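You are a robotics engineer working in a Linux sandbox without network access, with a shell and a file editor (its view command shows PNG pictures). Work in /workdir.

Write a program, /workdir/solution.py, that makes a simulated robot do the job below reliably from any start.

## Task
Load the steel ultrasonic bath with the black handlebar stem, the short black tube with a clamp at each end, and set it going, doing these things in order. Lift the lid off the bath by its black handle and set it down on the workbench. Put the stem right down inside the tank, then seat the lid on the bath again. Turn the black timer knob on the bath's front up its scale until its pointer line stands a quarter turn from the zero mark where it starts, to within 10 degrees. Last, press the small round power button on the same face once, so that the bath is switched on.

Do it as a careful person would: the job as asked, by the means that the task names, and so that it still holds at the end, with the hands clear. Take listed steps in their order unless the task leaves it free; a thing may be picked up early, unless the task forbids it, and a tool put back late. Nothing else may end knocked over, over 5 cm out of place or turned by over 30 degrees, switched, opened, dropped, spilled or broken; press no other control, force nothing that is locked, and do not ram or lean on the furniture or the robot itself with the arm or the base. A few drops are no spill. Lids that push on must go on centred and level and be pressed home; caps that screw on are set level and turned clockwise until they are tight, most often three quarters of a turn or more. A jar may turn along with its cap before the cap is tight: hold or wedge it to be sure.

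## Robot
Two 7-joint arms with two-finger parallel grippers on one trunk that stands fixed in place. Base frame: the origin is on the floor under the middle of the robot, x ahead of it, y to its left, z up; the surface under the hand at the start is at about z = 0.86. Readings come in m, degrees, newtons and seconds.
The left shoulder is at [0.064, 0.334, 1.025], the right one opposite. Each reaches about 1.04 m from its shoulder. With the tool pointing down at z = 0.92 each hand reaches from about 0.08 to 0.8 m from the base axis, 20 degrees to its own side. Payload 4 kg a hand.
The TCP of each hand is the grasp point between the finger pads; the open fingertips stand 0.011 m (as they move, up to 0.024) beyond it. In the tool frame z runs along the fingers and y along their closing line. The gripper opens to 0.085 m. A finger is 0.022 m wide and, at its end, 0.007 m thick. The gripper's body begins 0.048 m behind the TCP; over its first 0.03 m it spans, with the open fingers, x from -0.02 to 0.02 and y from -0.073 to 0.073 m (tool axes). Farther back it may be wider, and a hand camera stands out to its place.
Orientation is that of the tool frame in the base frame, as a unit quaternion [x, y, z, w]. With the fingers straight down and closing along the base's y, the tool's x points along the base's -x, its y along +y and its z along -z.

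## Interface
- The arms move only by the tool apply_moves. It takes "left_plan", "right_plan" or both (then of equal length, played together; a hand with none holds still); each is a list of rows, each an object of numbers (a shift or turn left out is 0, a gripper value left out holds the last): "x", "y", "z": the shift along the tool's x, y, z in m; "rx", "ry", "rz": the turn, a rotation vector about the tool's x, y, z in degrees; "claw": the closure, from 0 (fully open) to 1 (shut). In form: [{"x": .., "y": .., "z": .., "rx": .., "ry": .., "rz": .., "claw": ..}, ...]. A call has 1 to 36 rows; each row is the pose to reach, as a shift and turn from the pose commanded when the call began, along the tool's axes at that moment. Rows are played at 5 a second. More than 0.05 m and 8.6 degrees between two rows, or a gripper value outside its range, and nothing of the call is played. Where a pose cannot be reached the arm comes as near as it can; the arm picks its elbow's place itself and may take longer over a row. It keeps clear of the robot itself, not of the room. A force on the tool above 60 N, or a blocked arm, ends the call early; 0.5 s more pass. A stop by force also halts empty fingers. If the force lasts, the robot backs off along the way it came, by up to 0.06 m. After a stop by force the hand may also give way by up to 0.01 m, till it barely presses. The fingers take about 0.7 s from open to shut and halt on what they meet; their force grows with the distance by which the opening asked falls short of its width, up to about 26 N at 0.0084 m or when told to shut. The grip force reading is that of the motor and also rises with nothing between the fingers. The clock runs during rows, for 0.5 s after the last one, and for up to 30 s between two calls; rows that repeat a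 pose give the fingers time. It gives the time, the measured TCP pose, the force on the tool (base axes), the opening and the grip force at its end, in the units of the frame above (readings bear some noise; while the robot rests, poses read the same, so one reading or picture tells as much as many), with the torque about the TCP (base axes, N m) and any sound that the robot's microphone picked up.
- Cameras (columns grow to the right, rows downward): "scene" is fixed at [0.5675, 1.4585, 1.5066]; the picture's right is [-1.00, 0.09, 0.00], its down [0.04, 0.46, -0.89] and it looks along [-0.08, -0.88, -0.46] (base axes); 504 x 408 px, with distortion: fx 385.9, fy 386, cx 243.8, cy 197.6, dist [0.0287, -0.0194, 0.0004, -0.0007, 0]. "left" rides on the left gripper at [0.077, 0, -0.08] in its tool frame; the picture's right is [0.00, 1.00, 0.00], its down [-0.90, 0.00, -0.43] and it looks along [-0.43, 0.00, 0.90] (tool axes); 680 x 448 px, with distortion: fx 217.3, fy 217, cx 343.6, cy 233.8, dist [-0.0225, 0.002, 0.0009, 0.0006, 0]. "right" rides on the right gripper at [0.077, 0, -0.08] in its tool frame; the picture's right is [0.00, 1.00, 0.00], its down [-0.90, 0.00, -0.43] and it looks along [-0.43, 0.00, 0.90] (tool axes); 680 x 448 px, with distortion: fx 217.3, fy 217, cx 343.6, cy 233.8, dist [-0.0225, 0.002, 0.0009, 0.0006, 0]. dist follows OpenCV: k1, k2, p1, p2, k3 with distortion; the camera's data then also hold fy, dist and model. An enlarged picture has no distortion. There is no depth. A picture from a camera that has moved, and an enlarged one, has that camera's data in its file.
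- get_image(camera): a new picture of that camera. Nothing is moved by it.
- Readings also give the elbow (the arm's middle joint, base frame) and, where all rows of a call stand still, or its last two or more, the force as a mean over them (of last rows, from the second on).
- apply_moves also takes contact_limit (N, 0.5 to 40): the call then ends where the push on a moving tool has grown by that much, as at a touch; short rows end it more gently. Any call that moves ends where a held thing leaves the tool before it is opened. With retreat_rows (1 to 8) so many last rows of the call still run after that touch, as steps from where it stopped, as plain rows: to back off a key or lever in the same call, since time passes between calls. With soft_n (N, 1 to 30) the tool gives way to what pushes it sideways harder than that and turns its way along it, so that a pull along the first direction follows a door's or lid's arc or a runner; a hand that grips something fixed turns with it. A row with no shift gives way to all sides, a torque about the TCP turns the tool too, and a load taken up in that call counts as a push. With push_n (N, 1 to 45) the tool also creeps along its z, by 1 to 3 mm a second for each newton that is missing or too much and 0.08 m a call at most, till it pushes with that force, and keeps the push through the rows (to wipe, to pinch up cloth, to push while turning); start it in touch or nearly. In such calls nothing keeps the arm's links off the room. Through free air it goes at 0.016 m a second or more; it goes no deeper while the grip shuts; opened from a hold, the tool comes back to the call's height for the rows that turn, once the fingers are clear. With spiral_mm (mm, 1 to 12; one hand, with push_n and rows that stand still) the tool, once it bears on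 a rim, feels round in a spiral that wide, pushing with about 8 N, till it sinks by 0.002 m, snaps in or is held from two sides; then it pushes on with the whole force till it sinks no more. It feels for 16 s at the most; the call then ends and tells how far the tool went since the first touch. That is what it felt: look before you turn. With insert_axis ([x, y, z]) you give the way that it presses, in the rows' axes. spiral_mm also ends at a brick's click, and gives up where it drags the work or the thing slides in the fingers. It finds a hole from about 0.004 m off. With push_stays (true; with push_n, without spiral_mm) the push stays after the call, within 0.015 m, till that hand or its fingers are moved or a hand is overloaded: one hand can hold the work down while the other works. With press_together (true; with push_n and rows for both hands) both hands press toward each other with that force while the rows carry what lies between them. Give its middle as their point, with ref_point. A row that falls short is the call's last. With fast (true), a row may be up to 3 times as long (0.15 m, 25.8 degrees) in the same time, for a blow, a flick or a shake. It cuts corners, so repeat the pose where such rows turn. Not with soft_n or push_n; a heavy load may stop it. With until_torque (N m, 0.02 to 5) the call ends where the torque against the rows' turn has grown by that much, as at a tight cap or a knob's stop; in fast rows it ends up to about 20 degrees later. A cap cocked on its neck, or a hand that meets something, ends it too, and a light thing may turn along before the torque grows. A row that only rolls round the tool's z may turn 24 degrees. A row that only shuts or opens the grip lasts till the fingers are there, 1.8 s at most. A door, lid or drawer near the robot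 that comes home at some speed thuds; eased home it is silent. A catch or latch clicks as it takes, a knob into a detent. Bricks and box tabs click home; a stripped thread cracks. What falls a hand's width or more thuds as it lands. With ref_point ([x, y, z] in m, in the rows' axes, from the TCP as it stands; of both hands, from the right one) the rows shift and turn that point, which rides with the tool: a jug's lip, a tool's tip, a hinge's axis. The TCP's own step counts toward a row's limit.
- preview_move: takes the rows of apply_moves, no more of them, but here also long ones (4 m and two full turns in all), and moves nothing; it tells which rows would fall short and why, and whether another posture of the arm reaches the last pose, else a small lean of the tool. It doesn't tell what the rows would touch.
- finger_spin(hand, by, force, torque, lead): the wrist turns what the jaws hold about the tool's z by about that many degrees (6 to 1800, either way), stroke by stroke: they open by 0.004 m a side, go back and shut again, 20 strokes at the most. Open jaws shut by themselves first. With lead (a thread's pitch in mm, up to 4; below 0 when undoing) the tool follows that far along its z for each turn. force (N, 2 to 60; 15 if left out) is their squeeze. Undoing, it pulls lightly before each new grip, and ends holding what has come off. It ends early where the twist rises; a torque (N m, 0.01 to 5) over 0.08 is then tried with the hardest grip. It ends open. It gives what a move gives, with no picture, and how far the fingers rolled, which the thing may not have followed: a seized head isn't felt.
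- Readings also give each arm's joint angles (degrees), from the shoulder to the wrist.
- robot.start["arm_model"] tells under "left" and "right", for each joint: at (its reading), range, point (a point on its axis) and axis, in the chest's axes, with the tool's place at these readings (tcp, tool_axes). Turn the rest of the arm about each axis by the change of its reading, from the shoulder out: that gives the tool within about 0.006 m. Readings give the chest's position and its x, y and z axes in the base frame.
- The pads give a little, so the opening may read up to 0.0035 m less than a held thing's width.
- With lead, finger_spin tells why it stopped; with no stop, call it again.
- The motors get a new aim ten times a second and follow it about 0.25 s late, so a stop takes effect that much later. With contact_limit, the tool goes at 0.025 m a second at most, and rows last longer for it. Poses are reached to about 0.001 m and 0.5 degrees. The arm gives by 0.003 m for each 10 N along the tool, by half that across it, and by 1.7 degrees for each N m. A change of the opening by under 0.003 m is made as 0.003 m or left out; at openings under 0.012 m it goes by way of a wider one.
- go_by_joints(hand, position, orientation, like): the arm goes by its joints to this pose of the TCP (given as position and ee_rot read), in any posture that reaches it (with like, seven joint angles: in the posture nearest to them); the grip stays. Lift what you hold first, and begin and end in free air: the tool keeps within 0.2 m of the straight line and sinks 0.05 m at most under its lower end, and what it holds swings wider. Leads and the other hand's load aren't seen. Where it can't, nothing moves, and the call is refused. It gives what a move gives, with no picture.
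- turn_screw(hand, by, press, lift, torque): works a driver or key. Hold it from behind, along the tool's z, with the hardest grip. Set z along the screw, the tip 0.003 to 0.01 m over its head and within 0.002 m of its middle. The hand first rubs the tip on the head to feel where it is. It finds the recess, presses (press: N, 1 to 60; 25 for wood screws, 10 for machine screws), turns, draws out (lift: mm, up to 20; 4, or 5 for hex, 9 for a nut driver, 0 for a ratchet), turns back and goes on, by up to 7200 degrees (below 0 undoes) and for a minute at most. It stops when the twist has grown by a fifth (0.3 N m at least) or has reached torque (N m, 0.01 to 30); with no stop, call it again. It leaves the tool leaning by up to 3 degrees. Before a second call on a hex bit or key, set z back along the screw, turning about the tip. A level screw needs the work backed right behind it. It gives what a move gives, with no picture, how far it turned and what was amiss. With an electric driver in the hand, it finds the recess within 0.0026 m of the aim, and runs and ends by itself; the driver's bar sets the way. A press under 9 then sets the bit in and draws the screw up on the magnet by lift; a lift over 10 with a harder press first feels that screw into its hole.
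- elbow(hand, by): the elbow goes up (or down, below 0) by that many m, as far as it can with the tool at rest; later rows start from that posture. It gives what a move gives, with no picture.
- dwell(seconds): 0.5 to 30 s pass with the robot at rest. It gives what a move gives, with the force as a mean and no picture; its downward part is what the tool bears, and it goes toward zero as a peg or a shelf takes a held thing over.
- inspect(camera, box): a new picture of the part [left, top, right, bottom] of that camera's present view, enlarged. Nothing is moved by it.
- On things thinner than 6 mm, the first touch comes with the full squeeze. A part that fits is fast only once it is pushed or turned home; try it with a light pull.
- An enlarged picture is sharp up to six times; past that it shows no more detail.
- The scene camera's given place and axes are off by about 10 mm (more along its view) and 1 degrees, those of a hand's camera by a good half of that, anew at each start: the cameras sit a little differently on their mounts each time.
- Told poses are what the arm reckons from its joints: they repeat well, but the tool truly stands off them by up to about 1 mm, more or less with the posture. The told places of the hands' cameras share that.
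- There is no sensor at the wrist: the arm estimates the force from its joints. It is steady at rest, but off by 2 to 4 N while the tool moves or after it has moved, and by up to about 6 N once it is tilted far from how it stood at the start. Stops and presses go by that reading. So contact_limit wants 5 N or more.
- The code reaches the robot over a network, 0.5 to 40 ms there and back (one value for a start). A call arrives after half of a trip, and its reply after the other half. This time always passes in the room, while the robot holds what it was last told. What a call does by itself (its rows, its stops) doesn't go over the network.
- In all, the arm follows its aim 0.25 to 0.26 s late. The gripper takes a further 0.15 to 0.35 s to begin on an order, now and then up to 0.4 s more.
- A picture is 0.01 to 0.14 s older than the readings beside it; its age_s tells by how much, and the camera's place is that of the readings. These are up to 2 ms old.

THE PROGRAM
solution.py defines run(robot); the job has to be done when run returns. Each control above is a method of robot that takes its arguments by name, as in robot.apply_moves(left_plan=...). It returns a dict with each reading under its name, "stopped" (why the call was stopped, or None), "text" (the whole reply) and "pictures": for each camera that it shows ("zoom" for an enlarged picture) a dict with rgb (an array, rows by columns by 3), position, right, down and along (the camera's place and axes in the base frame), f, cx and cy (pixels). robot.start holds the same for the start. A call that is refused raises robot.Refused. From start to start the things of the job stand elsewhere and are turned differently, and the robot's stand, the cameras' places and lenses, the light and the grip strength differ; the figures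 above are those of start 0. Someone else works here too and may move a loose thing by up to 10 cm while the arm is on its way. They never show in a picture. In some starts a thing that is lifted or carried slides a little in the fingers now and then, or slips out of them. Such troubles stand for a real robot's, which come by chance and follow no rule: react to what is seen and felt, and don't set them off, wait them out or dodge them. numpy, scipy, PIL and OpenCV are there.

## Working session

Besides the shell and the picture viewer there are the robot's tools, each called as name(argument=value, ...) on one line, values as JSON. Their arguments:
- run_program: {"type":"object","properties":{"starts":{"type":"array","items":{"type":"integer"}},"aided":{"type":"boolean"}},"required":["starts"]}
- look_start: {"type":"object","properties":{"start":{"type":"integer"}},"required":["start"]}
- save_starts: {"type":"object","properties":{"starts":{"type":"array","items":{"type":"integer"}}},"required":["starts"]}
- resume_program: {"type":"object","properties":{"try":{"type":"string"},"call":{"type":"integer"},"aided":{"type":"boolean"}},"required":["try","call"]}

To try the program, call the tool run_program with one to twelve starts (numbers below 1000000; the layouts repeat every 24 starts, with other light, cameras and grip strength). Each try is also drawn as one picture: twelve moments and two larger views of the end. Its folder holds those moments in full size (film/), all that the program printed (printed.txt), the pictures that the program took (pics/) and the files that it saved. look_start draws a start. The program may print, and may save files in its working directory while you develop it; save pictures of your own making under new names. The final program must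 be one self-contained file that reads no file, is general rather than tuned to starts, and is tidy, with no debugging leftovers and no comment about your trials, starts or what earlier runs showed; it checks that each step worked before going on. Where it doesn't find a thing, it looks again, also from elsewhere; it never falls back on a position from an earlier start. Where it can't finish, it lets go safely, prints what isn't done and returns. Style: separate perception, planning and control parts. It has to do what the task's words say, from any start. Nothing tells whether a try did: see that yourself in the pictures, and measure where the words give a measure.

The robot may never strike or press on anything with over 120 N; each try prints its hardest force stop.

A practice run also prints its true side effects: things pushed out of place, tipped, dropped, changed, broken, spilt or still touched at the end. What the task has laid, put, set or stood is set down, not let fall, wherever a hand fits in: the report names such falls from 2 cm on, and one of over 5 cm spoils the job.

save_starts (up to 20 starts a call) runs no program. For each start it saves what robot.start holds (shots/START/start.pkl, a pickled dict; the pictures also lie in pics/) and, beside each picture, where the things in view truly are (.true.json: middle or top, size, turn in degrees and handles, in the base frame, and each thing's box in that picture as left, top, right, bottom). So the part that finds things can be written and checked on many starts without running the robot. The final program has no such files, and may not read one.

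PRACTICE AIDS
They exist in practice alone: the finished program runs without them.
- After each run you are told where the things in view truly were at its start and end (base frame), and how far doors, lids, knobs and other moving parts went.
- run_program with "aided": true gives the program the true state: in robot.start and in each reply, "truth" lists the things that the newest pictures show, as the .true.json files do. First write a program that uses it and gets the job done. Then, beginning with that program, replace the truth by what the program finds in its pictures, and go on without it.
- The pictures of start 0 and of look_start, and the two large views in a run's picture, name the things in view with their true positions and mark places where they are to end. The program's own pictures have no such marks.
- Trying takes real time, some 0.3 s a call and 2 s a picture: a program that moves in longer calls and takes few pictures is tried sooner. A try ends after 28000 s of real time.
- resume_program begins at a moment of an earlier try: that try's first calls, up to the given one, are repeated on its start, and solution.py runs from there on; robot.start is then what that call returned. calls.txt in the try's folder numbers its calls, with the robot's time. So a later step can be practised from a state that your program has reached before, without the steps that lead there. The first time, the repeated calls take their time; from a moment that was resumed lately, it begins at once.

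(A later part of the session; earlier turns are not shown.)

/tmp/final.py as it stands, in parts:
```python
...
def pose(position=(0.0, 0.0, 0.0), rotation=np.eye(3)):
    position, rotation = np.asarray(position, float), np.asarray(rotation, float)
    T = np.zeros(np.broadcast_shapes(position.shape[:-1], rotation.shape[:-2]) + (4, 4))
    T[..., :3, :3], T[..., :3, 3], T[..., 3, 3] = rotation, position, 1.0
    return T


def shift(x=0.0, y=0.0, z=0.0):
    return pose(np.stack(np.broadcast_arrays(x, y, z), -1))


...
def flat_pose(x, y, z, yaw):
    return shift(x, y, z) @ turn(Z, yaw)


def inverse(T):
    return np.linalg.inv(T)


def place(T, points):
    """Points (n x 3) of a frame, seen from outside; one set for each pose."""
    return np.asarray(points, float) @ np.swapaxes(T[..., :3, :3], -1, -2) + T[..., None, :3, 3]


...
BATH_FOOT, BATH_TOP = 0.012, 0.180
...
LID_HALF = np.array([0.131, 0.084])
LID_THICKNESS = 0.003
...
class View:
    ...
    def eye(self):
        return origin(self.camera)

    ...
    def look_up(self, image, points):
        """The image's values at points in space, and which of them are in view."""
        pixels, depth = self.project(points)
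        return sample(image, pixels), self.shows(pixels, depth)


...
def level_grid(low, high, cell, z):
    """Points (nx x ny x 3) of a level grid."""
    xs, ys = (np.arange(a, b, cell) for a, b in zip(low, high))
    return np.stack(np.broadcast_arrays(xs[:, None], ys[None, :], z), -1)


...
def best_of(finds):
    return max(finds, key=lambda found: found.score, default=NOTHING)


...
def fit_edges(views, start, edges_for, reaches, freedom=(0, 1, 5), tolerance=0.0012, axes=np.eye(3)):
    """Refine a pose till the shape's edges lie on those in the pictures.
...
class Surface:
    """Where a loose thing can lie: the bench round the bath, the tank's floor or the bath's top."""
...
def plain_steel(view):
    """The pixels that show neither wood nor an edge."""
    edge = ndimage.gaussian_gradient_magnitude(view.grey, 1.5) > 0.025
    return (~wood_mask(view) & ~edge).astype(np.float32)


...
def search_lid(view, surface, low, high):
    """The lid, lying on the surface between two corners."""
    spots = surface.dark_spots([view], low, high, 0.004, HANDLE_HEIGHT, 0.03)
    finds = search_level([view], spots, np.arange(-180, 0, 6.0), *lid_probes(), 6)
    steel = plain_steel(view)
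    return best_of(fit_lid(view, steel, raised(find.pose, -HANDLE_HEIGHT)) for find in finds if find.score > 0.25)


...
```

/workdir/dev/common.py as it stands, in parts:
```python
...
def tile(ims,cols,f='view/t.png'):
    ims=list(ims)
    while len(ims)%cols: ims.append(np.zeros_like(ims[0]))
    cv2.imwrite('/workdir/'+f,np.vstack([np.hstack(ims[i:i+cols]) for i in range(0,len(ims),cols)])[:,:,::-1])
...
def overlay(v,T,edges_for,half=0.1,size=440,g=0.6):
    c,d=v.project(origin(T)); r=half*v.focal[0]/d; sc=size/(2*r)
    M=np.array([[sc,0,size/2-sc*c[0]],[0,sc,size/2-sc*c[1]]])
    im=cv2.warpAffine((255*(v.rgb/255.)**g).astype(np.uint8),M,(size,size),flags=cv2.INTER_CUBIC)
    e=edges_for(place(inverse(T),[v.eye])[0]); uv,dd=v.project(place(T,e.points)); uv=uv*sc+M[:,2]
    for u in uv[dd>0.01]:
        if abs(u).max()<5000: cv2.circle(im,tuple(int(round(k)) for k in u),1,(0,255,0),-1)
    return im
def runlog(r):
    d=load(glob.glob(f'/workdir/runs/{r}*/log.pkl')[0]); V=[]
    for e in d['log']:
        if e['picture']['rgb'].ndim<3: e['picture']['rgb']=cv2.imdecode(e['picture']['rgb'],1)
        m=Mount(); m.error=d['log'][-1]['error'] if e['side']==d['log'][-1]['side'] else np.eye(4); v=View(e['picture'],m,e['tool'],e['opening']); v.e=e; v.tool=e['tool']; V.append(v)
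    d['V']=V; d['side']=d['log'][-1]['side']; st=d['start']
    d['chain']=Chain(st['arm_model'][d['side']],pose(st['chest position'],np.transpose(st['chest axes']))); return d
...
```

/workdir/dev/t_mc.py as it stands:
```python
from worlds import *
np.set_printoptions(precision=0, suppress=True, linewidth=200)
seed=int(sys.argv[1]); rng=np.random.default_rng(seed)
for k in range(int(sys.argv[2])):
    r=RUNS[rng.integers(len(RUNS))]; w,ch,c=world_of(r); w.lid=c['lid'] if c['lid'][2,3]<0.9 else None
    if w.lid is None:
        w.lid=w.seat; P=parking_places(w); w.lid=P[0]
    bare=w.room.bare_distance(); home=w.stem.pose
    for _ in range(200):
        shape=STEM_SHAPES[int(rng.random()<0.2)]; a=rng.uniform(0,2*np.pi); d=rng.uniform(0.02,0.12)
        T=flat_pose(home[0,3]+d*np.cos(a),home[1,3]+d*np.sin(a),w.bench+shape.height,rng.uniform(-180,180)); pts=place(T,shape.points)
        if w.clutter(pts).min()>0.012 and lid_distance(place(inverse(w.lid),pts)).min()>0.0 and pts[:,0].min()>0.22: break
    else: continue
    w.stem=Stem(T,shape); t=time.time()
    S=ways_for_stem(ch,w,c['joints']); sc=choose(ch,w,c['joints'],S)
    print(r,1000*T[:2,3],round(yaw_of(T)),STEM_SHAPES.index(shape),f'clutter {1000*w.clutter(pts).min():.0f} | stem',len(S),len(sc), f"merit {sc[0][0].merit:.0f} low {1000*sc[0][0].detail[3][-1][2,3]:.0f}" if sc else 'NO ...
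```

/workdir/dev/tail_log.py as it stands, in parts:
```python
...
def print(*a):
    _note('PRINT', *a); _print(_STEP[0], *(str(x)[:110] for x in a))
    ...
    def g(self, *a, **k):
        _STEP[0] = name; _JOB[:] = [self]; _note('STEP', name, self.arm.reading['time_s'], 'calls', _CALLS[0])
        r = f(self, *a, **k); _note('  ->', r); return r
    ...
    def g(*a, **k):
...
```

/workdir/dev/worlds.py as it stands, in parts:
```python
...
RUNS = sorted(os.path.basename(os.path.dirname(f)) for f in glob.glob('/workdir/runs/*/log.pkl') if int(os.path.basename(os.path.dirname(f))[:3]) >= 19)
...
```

```bash
cd /workdir && sed -n 20,200p runs/032_start67/notes.txt | cut -c1-150; cat dev/common.py
```

```text
  picture 11 t=64.1 by views
    search_lid 0.22 [ 501.4 -440.9  859.9] y-75.0 t0.0  
    search_lid 0.52 [ 666.  -296.  1039.9] y-91.8 t0.0  
    way to look: 107 ways, merit -8.6, end [ 600.8 -226.3 1141.9] y-60.2 t150.0 [ 14.  12.   1.  75.   6.  64. -71.] 
  picture 12 t=71.5 by views
    search_lid 0.19 [ 542.4 -504.6  859.9] y-103.3 t0.0  
    search_lid 0.60 [ 666.4 -295.3 1039.9] y-92.1 t0.0  
  -> False
STEP take_off_lid 71.5 calls 30
    way to carry the lid: 26 ways, merit -10.8, end [470.1  10.9 941.8] y-91.9 t170.0 [  3.  39.  -2.  25.   3. 107. -96.] 
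  picture 13 t=82.4 by watch
    fit_edges 0.97 [ 665.7 -297.  1039.9] y-92.1 t0.0  moved [ 1.7 -0.6  0. ] y-0.0 t0.0
  picture 14 t=83.9 by watch
    fit_edges 0.97 [ 665.8 -296.7 1039.9] y-92.1 t0.0  moved [-0.4  0.   0. ] y-0.0 t0.0
    felt: left [ 0.  -0.  -0.5] [-0.9  0.3  0.7]
    pinch 0.0076 [-0.5  0.4  0.2]
    stop (call 44) stopped in row 7 (right hand): the held thing left the tool; the commanded pose is now the measured one
    felt: left [ -0.1   0.1 -16.3] [0.8 0.5 1. ]
PRINT Trouble: the held thing has slipped out.
STEP lid_is_off 100.6 calls 46
    way to look: 199 ways, merit -8.3, end [ 417.    67.4 1130.5] y-41.2 t165.0 [ 46.  21.  -5.  56.   5.  88. -92.] 
  picture 15 t=106.9 by views
    search_lid 0.78 [483.9   4.2 859.9] y-91.8 t0.0  
    search_lid 0.00 [0. 0. 0.] y0.0 t0.0  
  -> True
STEP stem_is_in 106.9 calls 51
    way to look: 234 ways, merit -6.3, end [ 246.8   17.2 1130.5] y-30.8 t165.0 [ 57.   1.  -8.  81.   4.  84. -95.] 
  picture 16 t=112.9 by views
    search_stem 0.83 [317.8 -27.2 880.9] y-110.7 t0.0 0.031 
    search_stem 0.00 [0. 0. 0.] y0.0 t0.0  
    search_stem 0.00 [0. 0. 0.] y0.0 t0.0  
  -> False
STEP load_stem 112.9 calls 56
    way to carry the stem: 11 ways, merit -56.1, end [ 663.2 -271.6 1007.4] y102.8 t145.1 [ 46.  23. -12.  51.   6. 111.  14.] grip [-38.7   0.    8. 
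  picture 17 t=135.0 by watch
    fit_stem 0.78 [318.3 -26.9 880.9] y-110.2 t0.0 0.031 moved [-0.5  0.4  0. ] y0.5 t0.0
  picture 18 t=136.6 by watch
    fit_stem 0.83 [318.1 -26.8 880.9] y-110.1 t0.0 0.031 moved [-0.  -0.2  0. ] y0.1 t0.0
    felt: left [-0.6 -0.3  0.3] [-0.4 -0.1  1.6]
    pinch 0.0308 [-0.5 -0.2  3.7]
  picture 19 t=143.1 by check_held_stem
    fit_held_stem 0.96 [317.6 -26.5 950.1] y-110.2 t0.7 0.031 moved [-0.1 -1.3 -0.5] y-0.0 t0.8
  picture 20 t=148.5 by load_stem
    fit_edges 0.98 [ 668.3 -295.7  859.9] y-92.2 t0.0  moved [0.3 0.3 0. ] y-0.2 t0.0
    felt: left [ 0.1 -1.6 -4.1] [-0.3  1.7  6.2]
    lowered: above the planned end by -3.9 [-0.3  1.7  6.2] [-0.31  0.12  0.  ]
  -> None
STEP stem_is_in 162.4 calls 76
    way to look: 181 ways, merit -8.0, end [ 662.5 -379.6 1131. ] y83.6 t165.0 [-6. 34. -0. 35. -2. 97. 89.] 
  picture 21 t=172.2 by views
    search_stem 0.58 [ 417.6 -168.6  880.9] y88.4 t0.0 0.031 
    search_stem 0.86 [ 666.  -283.   940.9] y-77.9 t0.0 0.031 
    search_stem 0.45 [ 657.8 -256.9 1060.9] y-76.9 t0.0 0.031 
    fit_edges 1.00 [ 668.1 -295.1  859.9] y-92.3 t0.0  moved [-0.6 -0.2  0. ] y-0.1 t0.0
  -> True
STEP lid_is_seated 172.2 calls 83
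    way to look: 220 ways, merit -6.8, end [ 500.2  -76.8 1123.8] y99.1 t165.0 [24. 17. -8. 62.  0. 87. 68.] 
  picture 22 t=180.6 by views
    search_lid 0.79 [484.4   0.5 859.9] y-91.4 t0.0  
    search_lid 0.01 [ 607.1 -177.  1039.9] y-87.2 t0.0  
  -> False
STEP seat_lid 180.6 calls 88
    way to carry the lid: 8 ways, merit 12.4, end [ 658.3 -294.7 1121.8] y87.7 t170.0 [ 40.  27.  -4.  46.   9. 100.  47.] 
  picture 23 t=190.3 by watch
    fit_edges 0.80 [484.2  -2.3 859.9] y-91.4 t0.0  moved [ 2.8 -0.2  0. ] y0.0 t0.0
  picture 24 t=191.7 by watch
    fit_edges 0.81 [484.2   0.1 859.9] y-91.4 t0.0  moved [-2.4 -0.   0. ] y0.0 t0.0
  picture 25 t=193.2 by watch
    fit_edges 0.84 [484.2  -2.2 859.9] y-91.4 t0.0  moved [2.3 0.  0. ] y0.0 t0.0
  picture 26 t=194.6 by watch
    fit_edges 0.83 [484.1   0.3 859.9] y-91.4 t0.0  moved [-2.4 -0.1  0. ] y0.0 t0.0
  picture 27 t=196.1 by watch
    fit_edges 0.82 [484.2  -2.2 859.9] y-91.4 t0.0  moved [2.5 0.1 0. ] y0.0 t0.0
PRINT Trouble: the lid is no longer where it was.
STEP lid_is_seated 199.9 calls 104
    way to look: 221 ways, merit -6.7, end [ 500.3  -80.5 1123.8] y98.8 t165.0 [24. 17. -6. 62. -0. 86. 68.] 
  picture 28 t=204.9 by views
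    search_lid 0.82 [484.5   1.7 859.9] y-91.1 t0.0  
    search_lid 0.01 [ 601.  -208.5 1039.9] y-68.0 t0.0  
  -> False
STEP seat_lid 204.9 calls 109
    way to carry the lid: 8 ways, merit 12.4, end [ 658.3 -294.7 1121.8] y87.7 t170.0 [ 40.  27.  -5.  45.  10. 101.  47.] 
  picture 29 t=214.5 by watch
    fit_edges 0.82 [484.7  -0.7 859.9] y-91.1 t0.0  moved [2.4 0.2 0. ] y0.0 t0.0
  picture 30 t=216.0 by watch
    fit_edges 0.83 [484.7  -2.2 859.9] y-91.1 t0.0  moved [ 1.5 -0.   0. ] y0.0 t0.0
  picture 31 t=217.5 by watch
    fit_edges 0.78 [484.6  -0.4 859.9] y-91.1 t0.0  moved [-1.8 -0.1  0. ] y0.0 t0.0
  picture 32 t=219.0 by watch
    fit_edges 0.81 [484.6  -1.  859.9] y-91.1 t0.0  moved [0.5 0.  0. ] y0.0 t0.0
    felt: left [-0.   0.5 -0. ] [-1.5  1.2  2.2]
    pinch 0.0076 [-1.   0.4  2.2]
    felt: left [ 0.7 -0.7 -0.2] [ 0.2 -0.2 -0.6]
    stop (call 130) stopped in row 6 (right hand): the force on the tool changed by as much as was asked; the commanded pose now lies on the row's lin
    stop (call 131) stopped in row 5 (right hand): the force on the tool changed by as much as was asked; the commanded pose now lies on the row's lin
    stop (call 132) stopped in row 5 (right hand): the force on the tool changed by as much as was asked; the commanded pose now lies on the row's lin
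    felt: left [ -0.6   0.3 -18.4] [-0.2  0.4 -0.4]
PRINT Trouble: something is in the way.
    stop (call 138) stopped in row 29 (right hand): the force on the tool changed by as much as was asked; the commanded pose now lies on the row's li
    felt: left [ -0.3   1.1 -19.7] [-0.3  1.8 -0.5]
    lowered: above the planned end by 11.5 [-0.5  0.4  4.4] [-0.24  0.13 -0.11]
STEP lid_is_seated 288.6 calls 144
    way to look: 222 ways, merit -6.7, end [ 500.3  -82.1 1123.8] y98.6 t165.0 [24. 16. -6. 63. -1. 86. 68.] 
  picture 33 t=293.9 by views
    search_lid 0.81 [486.7   3.  859.9] y-90.8 t0.0  
    search_lid 0.01 [ 596.6 -167.5 1039.9] y-93.5 t0.0  
  -> False
STEP seat_lid 293.9 calls 149
    way to carry the lid: 8 ways, merit 12.4, end [ 658.3 -294.7 1121.8] y87.7 t170.0 [ 40.  28.  -5.  44.   9. 101.  47.] 
  picture 34 t=303.1 by watch
    fit_edges 0.81 [486.4   1.4 859.9] y-90.8 t0.0  moved [ 1.6 -0.3  0. ] y0.0 t0.0
  picture 35 t=304.6 by watch
    fit_edges 0.77 [486.6   0.8 859.9] y-90.8 t0.0  moved [0.6 0.2 0. ] y0.0 t0.0
    felt: left [ 0.1 -0.  -0.1] [-0.4 -0.4  1. ]
    pinch 0.0076 [ 0.6 -0.5  0. ]
    stop (call 161) stopped in row 6 (right hand): the held thing left the tool; the commanded pose is now the measured one
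PRINT Trouble: the held thing has slipped out.
STEP lid_is_seated 314.0 calls 163
    way to look: 192 ways, merit -7.4, end [ 501.5  -79.8 1123.8] y98.7 t165.0 [24. 17. -5. 62. -1. 87. 68.] 
  picture 36 t=319.9 by views
    search_lid 0.68 [487.5  -3.9 859.9] y-90.7 t0.0  
    search_lid 0.01 [ 587.4 -177.4 1039.9] y-62.7 t0.0  
  -> False
STEP seat_lid 319.9 calls 168
    way to carry the lid: 8 ways, merit 12.4, end [ 658.3 -294.7 1121.8] y87.7 t170.0 [ 40.  27.  -4.  45.   9. 100.  48.] 
  picture 37 t=330.0 by watch
    fit_edges 0.78 [487.5   0.6 859.9] y-90.7 t0.0  moved [-4.5 -0.1  0. ] y-0.0 t0.0
  picture 38 t=331.4 by watch
    fit_edges 0.76 [487.5   0.5 859.9] y-90.7 t0.0  moved [0.1 0.  0. ] y-0.0 t0.0
    felt: left [0.1 0.5 0.2] [-1.3  0.6  1.8]
    pinch 0.0076 [1.4 0.  1.4]
    felt: left [ 0.2 -0.8  0.8] [ 1.2  0.6 -1.4]
    stop (call 185) stopped in row 13 (right hand): the force on the tool changed by as much as was asked; the commanded pose now lies on the row's li
    felt: left [-0.1 -0.4 -7.5] [0.5 0.7 0.4]
    lowered: above the planned end by -0.5 [-0.3  0.6  4.2] [-0.15  0.33 -0.06]
  -> None
STEP lid_is_seated 357.2 calls 189
    way to look: 114 ways, merit -9.7, end [ 635.1 -370.8 1123.8] y64.1 t165.0 [-6. 28. -1. 45. -2. 92. 68.] 
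  picture 39 t=364.8 by views
    search_lid 0.09 [ 492.2 -232.   859.9] y-88.7 t0.0  
    search_lid 0.50 [ 667.8 -294.5 1039.9] y-90.9 t0.0  
    way to look: 107 ways, merit -9.2, end [ 610.6 -372.2 1142.6] y66.7 t150.0 [-10.  12.  -3.  75.  -5.  64.  71.] 
  picture 40 t=371.5 by views
    search_lid 0.05 [ 653.5 -534.2  859.9] y179.1 t0.0  
    search_lid 0.63 [ 668.1 -283.3 1039.9] y-92.1 t0.0  
  -> False
STEP seat_lid 371.5 calls 201
  picture 41 t=378.6 by survey_again
  picture 42 t=382.1 by survey_again
  picture 43 t=384.4 by survey_again
  picture 44 t=386.9 by survey_again
  picture 45 t=389.6 by survey_again
  picture 46 t=392.9 by survey_again
  picture 47 t=395.7 by survey_again
  picture 48 t=399.4 by survey_again
  picture 49 t=401.7 by survey_again
    search_bath 0.65 [ 667.1 -297.5  859.9] y-92.2 t0.0  
    fit_edges 0.73 [ 668.  -295.2  859.9] y-91.9 t0.0  moved [-2.4  0.8  0. ] y0.3 t0.0
    way to carry the lid: 8 ways, merit 15.0, end [ 667.3 -314.5 1119.1] y-91.9 t160.0 [-12.  41. -21.  24.  -7. 114. -99.] 
  picture 50 t=411.4 by watch
    fit_edges 1.00 [ 667.  -284.  1039.9] y-92.1 t0.0  moved [ 0.7 -1.1  0. ] y0.0 t0.0
  picture 51 t=412.8 by watch
    fit_edges 1.00 [ 667.2 -283.6 1039.9] y-92.1 t0.0  moved [-0.4  0.1  0. ] y0.0 t0.0
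    felt: left [-0.4  0.4 -0.3] [-0.3  0.8  2.4]
    pinch 0.0076 [0.8 0.1 2.6]
    felt: left [ 0.5 -0.2 -0.6] [-0.4  2.  -0.9]
    stop (call 235) stopped in row 11 (right hand): the force on the tool changed by as much as was asked; the commanded pose now lies on the row's li
    felt: left [-0.6 -0.4 -8.7] [ 0.5  0.  -0.8]
    lowered: above the planned end by 0.5 [1.8 0.8 4.3] [-0.23  0.19  0.08]
  -> None
STEP lid_is_seated 427.1 calls 239
    way to look: 114 ways, merit -10.2, end [ 625.2 -224.7 1123.4] y-57.6 t165.0 [  7.  28. -10.  45.   8.  92. -71.] 
  picture 52 t=435.3 by views
    search_lid 0.23 [ 501.1 -439.7  859.9] y-74.8 t0.0  
    search_lid 0.53 [ 666.9 -292.4 1039.9] y-91.8 t0.0  
    way to look: 107 ways, merit -8.6, end [ 600.8 -226.1 1141.9] y-60.2 t150.0 [ 14.  11.   1.  75.   5.  64. -71.] 
  picture 53 t=442.2 by views
    search_lid 0.22 [ 531.4 -544.8  859.9] y-107.6 t0.0  
    search_lid 0.64 [ 667.6 -293.2 1039.9] y-92.2 t0.0  
  -> True
STEP timer_is_set 442.2 calls 251
import sys,glob,pickle,json,time
src=''.join(open(f).read() for f in sorted(glob.glob('/workdir/src/*.py')))
import os
if open('/workdir/dev/_all.py').read()!=src:
    open(f'/workdir/dev/_all{os.getpid()}.tmp','w').write(src); os.replace(f'/workdir/dev/_all{os.getpid()}.tmp','/workdir/dev/_all.py')
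from _all import *
def load(f): return pickle.load(open(f,'rb'))
def truth(s):
    T={}
    for c in ['scene','left','right']:
        for t in json.load(open(f'/workdir/shots/{s%24}/pics/000_{c}.true.json'))['things']: T[t['name']]=t
    return T
def tpose(t,z): return flat_pose(t['centre'][0],t['centre'][1],z,t['yaw'])
def rpose(r,h): return pose(r[h+'_position'],Rotation.from_quat(r[h+'_ee_rot']).as_matrix())
def start_view(s,h):
    d=load(f'/workdir/shots/{s}/start.pkl'); return View(d['pictures'][h],Mount(),rpose(d,h),d[h+'_width'])
def dots(im,v,P,col=(0,255,0),sc=1):
    uv,d=v.project(np.asarray(P).reshape(-1,3))
    for u in uv[d>0.01]:
        if abs(u).max()<5000: cv2.circle(im,tuple(int(round(k)) for k in (u+0.5)*sc-0.5),0 if sc==1 else 1,col,-1)
def tile(ims,cols,f='view/t.png'):
    ims=list(ims)
    while len(ims)%cols: ims.append(np.zeros_like(ims[0]))
    cv2.imwrite('/workdir/'+f,np.vstack([np.hstack(ims[i:i+cols]) for i in range(0,len(ims),cols)])[:,:,::-1])
def survey(f):
    d=load(f); m=Mount(); d['views']=[View(p,m,t,min(o,0.085)) for p,t,o in d['data']]; d['mount']=m; return d
def tilt_of(T): return np.degrees(np.arccos(np.clip(T[..., 2, 2], -1.0, 1.0)))
def show(T): return f"{np.round(origin(T)*1000,1)} yaw {yaw_of(T):.2f} tilt {tilt_of(T):.2f}"
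def overlay(v,T,edges_for,half=0.1,size=440,g=0.6):
    c,d=v.project(origin(T)); r=half*v.focal[0]/d; sc=size/(2*r)
    M=np.array([[sc,0,size/2-sc*c[0]],[0,sc,size/2-sc*c[1]]])
    im=cv2.warpAffine((255*(v.rgb/255.)**g).astype(np.uint8),M,(size,size),flags=cv2.INTER_CUBIC)
    e=edges_for(place(inverse(T),[v.eye])[0]); uv,dd=v.project(place(T,e.points)); uv=uv*sc+M[:,2]
    for u in uv[dd>0.01]:
        if abs(u).max()<5000: cv2.circle(im,tuple(int(round(k)) for k in u),1,(0,255,0),-1)
    return im
def runlog(r):
    d=load(glob.glob(f'/workdir/runs/{r}*/log.pkl')[0]); V=[]
    for e in d['log']:
        if e['picture']['rgb'].ndim<3: e['picture']['rgb']=cv2.imdecode(e['picture']['rgb'],1)
        m=Mount(); m.error=d['log'][-1]['error'] if e['side']==d['log'][-1]['side'] else np.eye(4); v=View(e['picture'],m,e['tool'],e['opening']); v.e=e; v.tool=e['tool']; V.append(v)
    d['V']=V; d['side']=d['log'][-1]['side']; st=d['start']
    d['chain']=Chain(st['arm_model'][d['side']],pose(st['chest position'],np.transpose(st['chest axes']))); return d
def label(v,i):
    im=cv2.resize(v.rgb,(680,448)).copy(); cv2.putText(im,f"{i} {v.e['step']} t={v.e['time']:.0f}",(5,18),0,0.6,(0,255,0),2); return im
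```

```bash
cd /workdir && cat src/40_match.py src/50_things.py
```

```text
# =============================================================================
# Perception: finding a known shape
# =============================================================================

Found = namedtuple("Found", "pose score shape", defaults=[None])
NOTHING = Found(np.eye(4), 0.0)
# Edge points of a shape as one camera sees it, each with the edge's direction, its outward
# side, and whether the inward side has to be the darker one.
Edges = namedtuple("Edges", "points tangents outward dark")


def best_of(finds):
    return max(finds, key=lambda found: found.score, default=NOTHING)


def contrast_score(views, poses, dark, light, full=0.6, hidden=0.3):
    """How well, from -1 to 1, each pose puts the dark points on darker pixels than their light partners."""
    total, weight = np.zeros(len(poses)), np.zeros(len(poses))
    inner, outer = place(poses, dark), place(poses, light)
    for view in views:
        low, seen_low = view.look_up(view.grey, inner)
        high, seen_high = view.look_up(view.grey, outer)
        seen = seen_low & seen_high
        total += (np.clip((high - low) / full, -1, 1) * seen).sum(-1)
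        weight += seen.sum(-1) + hidden / len(views) * (~seen).sum(-1)
    return total / weight


def dark_spots(views, low, high, cell, z, span):
    """Grid points at height z that are darker than their surroundings in most views that show them."""
    grid = level_grid(low, high, cell, z)
    votes, shown = np.zeros(grid.shape[:2]), np.zeros(grid.shape[:2])
    for view in views:
        grey, seen = view.look_up(view.grey, grid)
        around = ndimage.maximum_filter(np.where(seen, grey, 0), int(span / cell))
        votes += seen & (grey < around - 0.6)
        shown += seen
    return grid[votes > 0.6 * shown]


def best_distinct(poses, scores, count, apart=0.03):
    kept = []
    for i in np.argsort(-scores)[:200 * count]:
        if all(np.linalg.norm(origin(poses[i]) - origin(poses[j])) > apart for j in kept):
            kept.append(i)
        if len(kept) == count:
            break
    return poses[kept]


def climb(score, start, steps):
    """The best pose near the start, by ever finer level shifts and turns."""
    moves = np.array(list(product((0, -1, 1, -2, 2), repeat=3)), float)
    for length, degrees in steps:
        poses = pose(origin(start) + length * moves * (1, 1, 0)) @ turn(Z, degrees * moves[:, 2]) \
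            @ pose(rotation=start[:3, :3])
        scores = score(poses)
        start = poses[np.argmax(scores)]
    return Found(start, float(scores.max()))


def search_level(views, spots, yaws, dark, light, count):
    """The few best places of a shape among the given spots and turns."""
    if not len(spots):
        return []
    poses = (pose(spots)[:, None] @ turn(Z, yaws)).reshape(-1, 4, 4)
    for stride, keep in ((9, 12000), (3, 2000), (1, 2000)):
        scores = contrast_score(views, poses, dark[::stride], light[::stride])
        order = np.argsort(-scores)[:keep]
        poses, scores = poses[order], scores[order]
    return sorted((climb(lambda near: contrast_score(views, near, dark, light, full=1.0), T,
                         ((0.003, 3.0), (0.0015, 1.5), (0.001, 0.7)))
                   for T in best_distinct(poses, scores, count)), key=lambda found: -found.score)


def straight_edge(a, b, outward, dark, spacing):
    points = along([a, b], spacing)
    return Edges(points, *(np.tile(unit(v), (len(points), 1)) for v in (np.subtract(b, a), outward)),
                 np.full(len(points), dark))


def outline_edges(corners, dark, spacing, sides=(0, 1, 2, 3), inset=0.004):
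    """Edges along chosen sides of a rectangle."""
    ends = [(corners[side], corners[(side + 1) % 4]) for side in sides]
    return joined([straight_edge(a + inset * unit(b - a), b - inset * unit(b - a),
                                 (a + b) / 2 - corners.mean(0), dark, spacing) for a, b in ends])


def silhouette_edges(cylinders, eye, spacing, grain=0.0004):
    """The outline of a dark thing made of cylinders, as seen from the eye."""
    hulls = [cylinder_rims(*cylinder, count=20) for cylinder in cylinders]
    middle = np.vstack(hulls).mean(0)
    ahead = unit(middle - eye)
    right = unit(np.cross(ahead, np.eye(3)[np.argmin(np.abs(ahead))]))
    axes, focal = np.array([right, np.cross(ahead, right), ahead]), np.linalg.norm(middle - eye) / grain

    def flatten(points):
        local = (points - eye) @ axes.T
        return focal * local[:, :2] / np.maximum(local[:, 2:], 0.01), local[:, 2]

    corner = flatten(np.vstack(hulls))[0].min(0) - 12
    mask = np.zeros((np.ptp(flatten(np.vstack(hulls))[0], axis=0)[::-1] + 24).astype(int), np.uint8)
    for hull in hulls:
        cv2.fillConvexPoly(mask, cv2.convexHull(np.rint(flatten(hull)[0] - corner).astype(np.int32)), 1)
    contour = np.vstack(cv2.findContours(mask, cv2.RETR_EXTERNAL, cv2.CHAIN_APPROX_NONE)[0])[::int(spacing / grain), 0]
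    slopes = np.gradient(cv2.GaussianBlur(mask.astype(np.float32), (0, 0), 3))
    outward = -unit(np.stack([slope[contour[:, 1], contour[:, 0]] for slope in slopes[::-1]], -1))
    pixels, depths = flatten(np.vstack([np.linspace(*np.split(hull, 2), 12).reshape(-1, 3) for hull in hulls]))
    depth = depths[np.argmin(np.linalg.norm((contour + corner)[:, None] - pixels, axis=-1), axis=1)]
    points = eye + (np.c_[(contour + corner) / focal, np.ones(len(depth))] * depth[:, None]) @ axes
    return Edges(points, (outward[:, ::-1] * (-1, 1)) @ axes[:2], outward @ axes[:2], np.ones(len(points), bool))


def joined(edge_sets):
    return Edges(*(np.concatenate(part) for part in zip(*edge_sets)))


def find_edges(view, T, edges, reach):
    """For each edge point the strongest step in the picture across the edge, within reach (m).

    Gives which points are in view, which found a step, where (pixels), and the pixel normals.
    """
    pixels, depth = view.project(place(T, edges.points))
    tangent = unit(view.project(place(T, edges.points + 0.001 * edges.tangents))[0] - pixels)
    normal = np.stack([-tangent[:, 1], tangent[:, 0]], -1)
    side = np.sum((view.project(place(T, edges.points + 0.001 * edges.outward))[0] - pixels) * normal, -1)
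    normal *= np.where(side < 0, -1, 1)[:, None]
    span = np.maximum(2.0, reach * view.focal[0] / np.maximum(depth, 0.03))
    offsets = np.linspace(-1, 1, 41) * span[:, None]
    line = pixels[:, None] + offsets[..., None] * normal[:, None]
    step = sum(sample(view.colour, line + k * tangent[:, None] + normal[:, None])
               - sample(view.colour, line + k * tangent[:, None] - normal[:, None]) for k in (-1.5, 0, 1.5)) / 3
    linear = np.exp(sample(view.grey, line))
    strength = np.where(edges.dark[:, None], step.mean(-1), np.sqrt((step ** 2).mean(-1)))
    rank = strength * linear * (1 - 0.4 * np.linspace(-1, 1, 41) ** 2)
    best = np.argmax(rank, axis=1)
    rows = np.arange(len(best))
    seen = view.shows(line[:, 0], depth) & view.shows(line[:, -1], depth)
    hit = seen & (strength[rows, best] > 0.06) & (best > 0) & (best < 40)
    return seen, hit, line[rows, best], normal


def fit_edges(views, start, edges_for, reaches, freedom=(0, 1, 5), tolerance=0.0012, axes=np.eye(3)):
    """Refine a pose till the shape's edges lie on those in the pictures.

    edges_for(eye) gives the edges seen from a point of the shape's frame. freedom lists the
    coordinates that may change: shifts along the axes (0 to 2) and turns about them (3 to 5).
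    The score is the share of the edge points in view that end within the tolerance.
    """
    def moved(T, values):
        change = np.zeros(6)
        change[list(freedom)] = values
        return pose(origin(T) + axes @ change[:3]) @ spin(axes @ change[3:] * 10) @ pose(rotation=T[:3, :3])

    def misses(values, T, matches):
        out = []
        for view, points, pixels, normal in matches:
            predicted, depth = view.project(place(moved(T, values), points))
            out.append(np.sum((predicted - pixels) * normal, -1) * depth / view.focal[0])
        return np.concatenate(out)

    T, score = start, 0.0
    for reach in reaches:
        matches, shown = [], 0
        for view in views:
            edges = edges_for(place(inverse(T), [view.eye])[0])
            seen, hit, pixels, normal = find_edges(view, T, edges, reach)
            matches.append((view, edges.points[hit], pixels[hit], normal[hit]))
            shown += seen.sum()
        if sum(len(match[1]) for match in matches) < 20:
            return Found(T, 0.0)
        fit = least_squares(misses, np.zeros(len(freedom)), args=(T, matches), loss="cauchy",
                            f_scale=reach / 4, x_scale=1e-3, max_nfev=15)
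        T, score = moved(T, fit.x), np.sum(np.abs(fit.fun) < tolerance) / shown
    return Found(T, float(score))


# =============================================================================
# Perception: the bath
# =============================================================================

def bath_probes():
    """Pairs of a black and a steel-coloured point on the bath's front."""
    dark, light = [], []
    for panel in (DIAL_PLATE, DISPLAY):
        rim = outline_edges(on_front(*panel), True, 0.009, sides=(1, 2, 3), inset=0.006)
        dark.append(rim.points - 0.005 * rim.outward)
        light.append(rim.points + 0.006 * rim.outward)
    dark = np.vstack(dark)
    bare = [(x, FRONT, z) for x in np.linspace(-0.12, 0.12, 5) for z in (0.07, 0.11, 0.15)]
    bare += [(x, FRONT, 0.035) for x in (-0.12, -0.1, 0.075, 0.12)]
    return np.vstack([dark, dark[np.arange(len(bare)) * 3 % len(dark)]]), np.vstack(light + [bare])


def bath_edges(eye, is_open):
    edges = [outline_edges(on_front(*DIAL_PLATE), True, 0.002, sides=(1, 2, 3)),
             outline_edges(on_front(*DISPLAY), True, 0.003)]
    if eye[1] > FRONT - 0.04:
        edges = []
    if is_open:
        edges.append(outline_edges(rectangle(TANK_HALF, BATH_TOP), False, 0.005))
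    edges.append(outline_edges(rectangle(BATH_HALF, BATH_TOP), False, 0.008, inset=0.012))
    return joined(edges)


def search_bath(views, bench, low, high):
    """The best match of the bath's front, with its knob between two corners of the bench."""
    dark, light = bath_probes()
    spots = dark_spots(views, low, high, 0.006, bench + KNOB[2], 0.07)
    finds = search_level(views, spots, np.arange(-170, -9, 5.0), dark - KNOB, light - KNOB, 8)
    return Found(finds[0].pose @ pose(-KNOB), finds[0].score) if finds else NOTHING


class Surface:
    """Where a loose thing can lie: the bench round the bath, the tank's floor or the bath's top."""

    def __init__(self, bath, height):
        self.bath, self.height, self.z = bath, height, bath[2, 3] + height

    def dark_spots(self, views, low, high, cell, above, span):
        spots = dark_spots(views, low, high, cell, self.z + above, span)
        half = TANK_HALF if self.height == TANK_FLOOR else BATH_HALF
        over_bath = np.all(np.abs(place(inverse(self.bath), spots)[:, :2]) < half, axis=1)
        return spots[over_bath == (self.height > 0)]


# =============================================================================
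# Perception: the stem
# =============================================================================

def stem_probes():
    """Pairs of a point on the stem and one beside it, the same for either way round."""
    dark = [(x, 0.009 * side, 0) for x in np.linspace(-0.05, 0.05, 7) for side in (-1, 1)]
    light = [(x, 0.03 * side, 0) for x in np.linspace(-0.05, 0.05, 7) for side in (-1, 1)]
    for end, y in product((-1, 1), (-1, 0, 1)):
        dark.append((0.06 * end, 0.007 * y, 0))
        light.append(((0.094 - 0.008 * abs(y)) * end, 0.02 * y, 0))
    order = np.arange(len(dark)) * 7 % len(dark)
    return np.array(dark)[order], np.array(light)[order]


def fit_stem(views, start, shape, reaches=(0.008, 0.004, 0.003), **options):
    found = fit_edges(views, start, lambda eye: silhouette_edges(shape.parts, eye, 0.003), reaches, **options)
    return found._replace(shape=shape)


def align_stem(views, start, shape):
    """The level pose near the start at which the stem's outline parts the darkest from the lightest."""
    outlines = [silhouette_edges(shape.parts, place(inverse(start), [view.eye])[0], 0.006) for view in views]

    def score(poses):
        return sum(contrast_score([view], poses, edges.points - 0.003 * edges.outward,
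                                  edges.points + 0.003 * edges.outward, full=1.5) for view, edges in zip(views, outlines))

    return climb(score, start, ((0.007, 4.5), (0.004, 2.5), (0.002, 1.2))).pose


def search_stem(views, surface, low, high):
    """The stem, lying on the surface between two corners."""
    spots = surface.dark_spots(views, low, high, 0.006, 0.02, 0.07)
    finds = search_level(views, spots, np.arange(0, 180, 10.0), *stem_probes(), 6)
    starts = [(at_height(find.pose, surface.z + shape.height) @ turn(Z, flip), shape)
              for find in finds[:2] if find.score > 0.6 for shape, flip in product(STEM_SHAPES, (0, 180))]
    return best_of(fit_stem(views, align_stem(views, T, shape), shape, (0.005, 0.003, 0.003)) for T, shape in starts)


def fit_held_stem(view, tool, grip, shape):
    """The stem between the fingers, where it may have swung down about the pads."""
    parts = [(*place(inverse(grip), ends), radius) for *ends, radius in shape.parts]
    downward = -np.sign(grip[0, 3] * grip[1, 1])
    fits = [fit_edges([view], tool @ turn(Y, downward * swing), lambda eye: silhouette_edges(parts, eye, 0.003),
                      (0.006, 0.004, 0.003), (1, 4), 0.002, tool[:3, :3]) for swing in (0, 8, 16, 24)]
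    found = next(found for found in fits if found.score > best_of(fits).score - 0.05)
    return Found(found.pose @ inverse(grip), found.score, shape)


def lies_in_tank(stem, bath):
    points = place(inverse(bath) @ stem.pose, stem.shape.points)
    return np.all(np.abs(points[:, :2]) < TANK_HALF + 0.008) and points[:, 2].max() < BATH_TOP - 0.02


# =============================================================================
# Perception: the lid
# =============================================================================

def lid_probes():
    """Pairs of a point on the handle and one on the plate beside it."""
    xs = np.linspace(-0.03, 0.03, 7)
    dark = [(x, 0, 0) for x in xs for _ in (-1, 1)]
    light = [(x, 0.013 * side, 0) for x in xs for side in (-1, 1)]
    for end, y in product((-1, 1), (-1, 0, 1)):
        dark.append((0.03 * end, 0, 0))
        light.append((0.075 * end, 0.012 * y, 0))
    order = np.arange(len(dark)) * 7 % len(dark)
    return np.array(dark)[order], np.array(light)[order]


def handle_edges(eye):
    return silhouette_edges(HANDLE_PARTS, eye, 0.002)


def lid_edges(eye):
    return joined([handle_edges(eye),
                   outline_edges(rectangle(LID_HALF, LID_THICKNESS), False, 0.006, inset=0.008)])


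def plain_steel(view):
    """The pixels that show neither wood nor an edge."""
    edge = ndimage.gaussian_gradient_magnitude(view.grey, 1.5) > 0.025
    return (~wood_mask(view) & ~edge).astype(np.float32)


def fit_lid(view, steel, start):
    """The outline and the handle have to match, with plain steel between them; the handle tells the pose."""
    whole = fit_edges([view], start, lid_edges, (0.012, 0.006, 0.003))
    handle = fit_edges([view], whole.pose, handle_edges, (0.004, 0.002))
    plate = level_grid(0.01 - LID_HALF, LID_HALF - 0.008, 0.008, LID_THICKNESS).reshape(-1, 3)
    plain, seen = view.look_up(steel, place(handle.pose, plate[np.any(np.abs(plate[:, :2]) > (0.055, 0.025), axis=1)]))
    plainness = (plain * seen).sum() / max(seen.sum(), len(seen) / 2)
    return Found(handle.pose, (whole.score + handle.score) / 2 * min(plainness / 0.9, 1) ** 2)


def search_lid(view, surface, low, high):
    """The lid, lying on the surface between two corners."""
    spots = surface.dark_spots([view], low, high, 0.004, HANDLE_HEIGHT, 0.03)
    finds = search_level([view], spots, np.arange(-180, 0, 6.0), *lid_probes(), 6)
    steel = plain_steel(view)
    return best_of(fit_lid(view, steel, raised(find.pose, -HANDLE_HEIGHT)) for find in finds if find.score > 0.25)


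# =============================================================================
# Perception: the timer knob and the display
# =============================================================================

def pointer_angle(view, bath):
    """How far the knob's white line stands clockwise from the zero mark at the top; None if no line shows."""
    across, outward = np.linspace(-0.003, 0.003, 13), np.linspace(0.0045, 0.0095, 6)
    strip = np.stack(np.broadcast_arrays(across, 0.0, outward[:, None]), -1).reshape(-1, 3)
    offsets = np.arange(-0.002, 0.0021, 0.001)
    centres = bath @ pose(KNOB - KNOB_LENGTH * Y) @ shift(offsets[:, None], 0.0, offsets)
    guesses = (centres[:, :, None] @ turn(Y, np.arange(0, 360, 4.0))).reshape(-1, 4, 4)
    grey, seen = view.look_up(view.grey, place(guesses, strip))
    grey = grey.reshape(len(guesses), len(outward), len(across))
    beside = np.maximum(grey[..., 0], grey[..., -1])
    contrast = (grey[..., 5:8].mean(-1) - beside).min(-1) * seen.all(-1)
    best = np.argmax(contrast)
    if contrast[best] < 0.35:
        return None
    weights = np.maximum(np.exp(grey[best]) - 1.3 * np.exp(beside[best])[:, None], 1e-6)
    drift = np.polyfit(outward, weights @ across / weights.sum(1), 1)[0]
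    x, _, z = (inverse(bath) @ guesses[best])[:3, :3] @ (drift, 0, 1)
    return float(wrap(np.degrees(np.arctan2(x, z)) - 135) + 135)


def display_is_lit(view, bath):
    """Whether green letters glow in the display."""
    left, right, bottom, top = DISPLAY
    points = [(x, FRONT, z) for x in np.linspace(left + 0.007, right - 0.007, 48)
              for z in np.linspace(bottom + 0.006, top - 0.006, 16)]
    red, green, _ = view.look_up(view.colour, place(bath, points))[0].T
    glowing = (green > np.percentile(green, 20) + 1.0) & (green > np.log(90)) & (green > red - 0.03)
    return glowing.mean() > 0.06
```

```bash
cd /workdir/dev && cat > t_x.py <<'E'
from common import *
d=runlog('032_start67'); V=d['V']
ims=[]
for i,T in ((22,(484.4,0.5,859.9,-91.4)),(23,(484.2,-2.3,859.9,-91.4)),(24,(484.2,0.1,859.9,-91.4)),(37,(487.5,0.6,859.9,-90.7)),(39,(667.8,-294.5,1039.9,-90.9)),(40,(668.1,-283.3,1039.9,-92.1)),(52,(666.9,-292.4,1039.9,-91.8)),(11,(666,-296,1039.9,-91.8))):
    P=flat_pose(T[0]/1000,T[1]/1000,T[2]/1000,T[3])
    ims.append(overlay(V[i],P,lid_edges,half=0.07 if i in (23,24,37) else 0.17,size=400))
tile(ims,4)
E
python t_x.py
```

```text
(no output)
```

View /workdir/view/t.png

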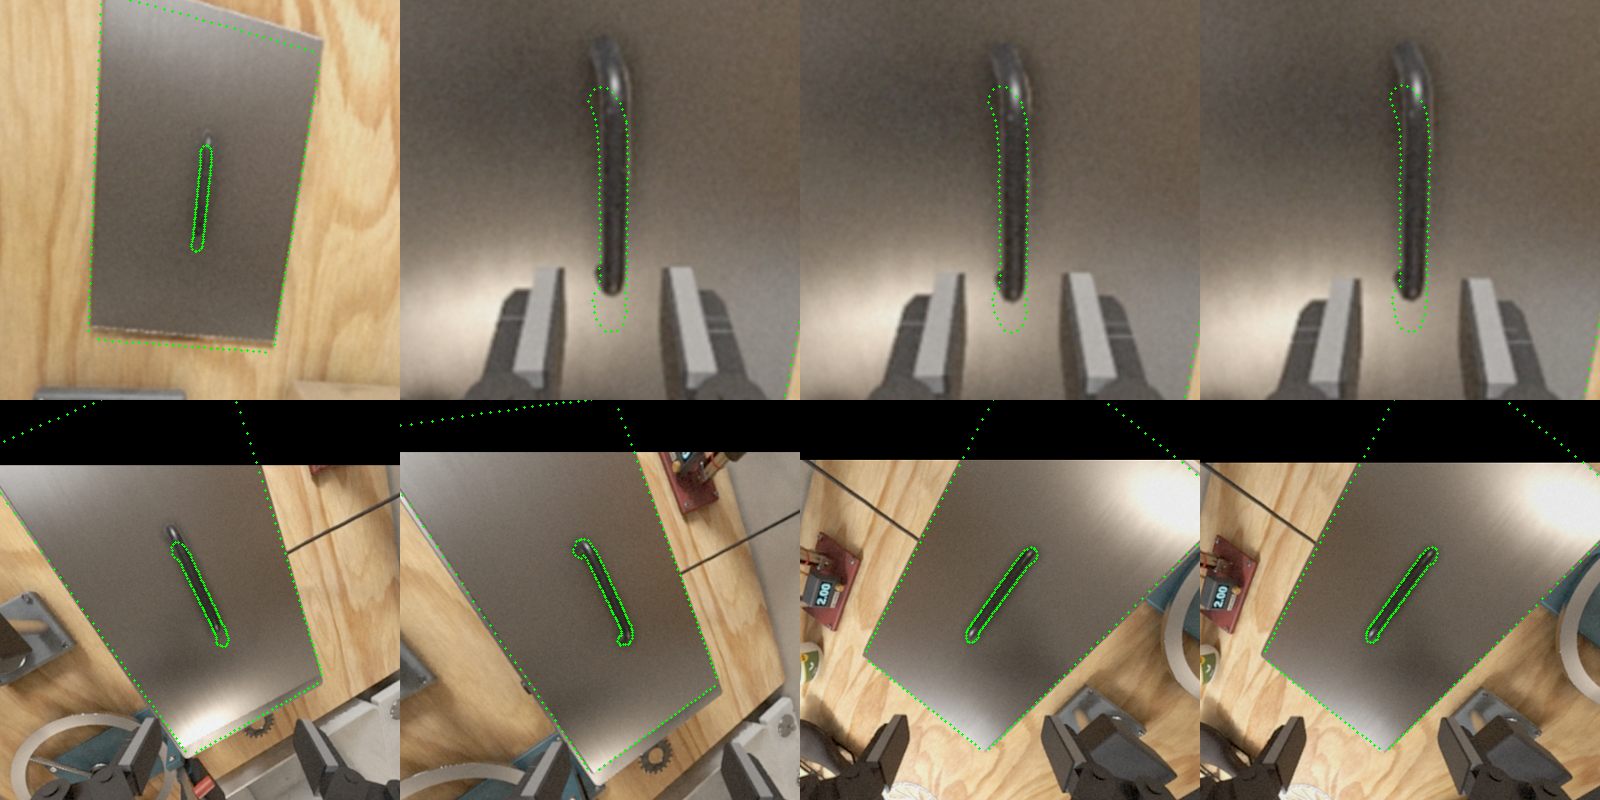

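```bash
cd /workdir/dev && pkill -f t_mc.py; grep -c NONE /tmp/mc1.txt; wc -l /tmp/mc1.txt; cat worlds.py | head -40; cat > t_lid2.py <<'E'
from common import *
from worlds import RUNS
import sys
def parts(view, steel, start):
    whole = fit_edges([view], start, lid_edges, (0.012, 0.006, 0.003))
    handle = fit_edges([view], whole.pose, handle_edges, (0.004, 0.002))
    plate = level_grid(0.01 - LID_HALF, LID_HALF - 0.008, 0.008, LID_THICKNESS).reshape(-1, 3)
    plain, seen = view.look_up(steel, place(handle.pose, plate[np.any(np.abs(plate[:, :2]) > (0.055, 0.025), axis=1)]))
    plainness = (plain * seen).sum() / max(seen.sum(), len(seen) / 2)
    return handle.pose, whole.score, handle.score, plainness
out=[]
for r in RUNS[int(sys.argv[1])::2]:
    d=runlog(r); V=d['V']; bath=d['bath']
    for i,v in enumerate(V):
        if v.e['step'] not in ('lid_is_off','lid_is_seated'): continue
        c=v.eye[:2]
        fs=[search_lid(v,Surface(bath,h),c-0.3,c+0.3) for h in (0.0,BATH_TOP)]
        f=best_of(fs); steel=plain_steel(v)
        res=[parts(v,steel,f.pose@shift(x)) for x in (0,-0.012,0.012)]
        print(r,i,f"{f.score:.2f} other {min(g.score for g in fs):.2f} z {f.pose[2,3]:.2f} |",' | '.join(f"dx {1000*(inverse(f.pose)@p)[0,3]:5.1f} w{w:.2f} h{h:.2f} p{pl:.2f}" for p,w,h,pl in res),flush=True)
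E
(python t_lid2.py 0 > /tmp/l0.txt &  python t_lid2.py 1 > /tmp/l1.txt; wait); cat /tmp/l0.txt /tmp/l1.txt | wc -l
```

```text
3
80 /tmp/mc1.txt
from common import *
import os
RUNS = sorted(os.path.basename(os.path.dirname(f)) for f in glob.glob('/workdir/runs/*/log.pkl') if int(os.path.basename(os.path.dirname(f))[:3]) >= 19)
def world_of(r):
    f = f'/workdir/cache/{r}.pkl'
    if not os.path.exists(f):
        d = load(f'/workdir/runs/{r}/log.pkl'); side = d['log'][-1]['side']
        m = Mount(); m.error = d['log'][-1]['error']
        S = [e for e in d['log'] if e['step'] == 'survey' and e['side'] == side][-8:]
        for e in S: e['picture']['rgb'] = cv2.imdecode(e['picture']['rgb'], 1)
        views = [View(e['picture'], m, e['tool'], e['opening']) for e in S]
        room = Room(d['bench'], (0.12, d['bath'][1, 3] - 0.45), (1.0, d['bath'][1, 3] + 0.7))
        for v in views: room.add(v)
        stem = search_stem(views, Surface(d['bath'], 0.0), room.low, room.high)
        os.makedirs('/workdir/cache', exist_ok=True)
        pickle.dump(dict(room={k: v for k, v in vars(room).items() if k not in ('cells', 'top')}, stem=(stem.pose, stem.score, STEM_SHAPES.index(stem.shape) if stem.shape else 0), bath=d['bath'], lid=d['lid'], start=d['start'], side=side, joints=d['log'][-1]['joints']), open(f, 'wb'))
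    c = load(f); R = c['room']; room = Room(R['bench'], R['low'], R['high']); vars(room).update(R)
    w = World(room, c["bath"], [])
    if c['stem'][1] > 0.55: w.note_stem(Found(c['stem'][0], c['stem'][1], STEM_SHAPES[c['stem'][2]]))
    st = c['start']; chain = Chain(st['arm_model'][c['side']], pose(st['chest position'], np.transpose(st['chest axes'])))
    return w, chain, c
def height_map(w, half=0.35, sc=8):
    room = w.room; filled = room.doubts >= 2
    labels, _ = ndimage.label(filled, np.ones((3, 3, 3)))
    standing = np.isin(labels, np.unique(labels[:, :, :3])) & filled
    h = np.where(standing.any(2), standing.shape[2] - np.argmax(standing[:, :, ::-1], 2), 0)
    im = cv2.applyColorMap((h * 7.5).astype(np.uint8), cv2.COLORMAP_JET)[:, :, ::-1].copy(); im[h == 0] = 235
    im = cv2.resize(im, None, fx=sc, fy=sc, interpolation=cv2.INTER_NEAREST)
    def px(P): return ((np.asarray(P)[..., :2] - room.low) / room.CELL * sc + sc / 2)[..., ::-1].astype(np.int32)
    cv2.polylines(im, [px(place(w.bath, rectangle(BATH_HALF, 0)))], True, (0, 0, 0), 2)
    for p in (KNOB, BUTTON): cv2.circle(im, tuple(int(k) for k in px(place(w.bath, [p]))[0]), 5, (255, 0, 255), -1)
    if w.stem: 
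        for p in px(place(w.stem.pose, w.stem.shape.points)): cv2.circle(im, tuple(int(k) for k in p), 1, (0, 0, 0), -1)
    return im, px
if __name__ == '__main__':
    for r in RUNS: world_of(r); print(r, end=' ', flush=True)
140
```

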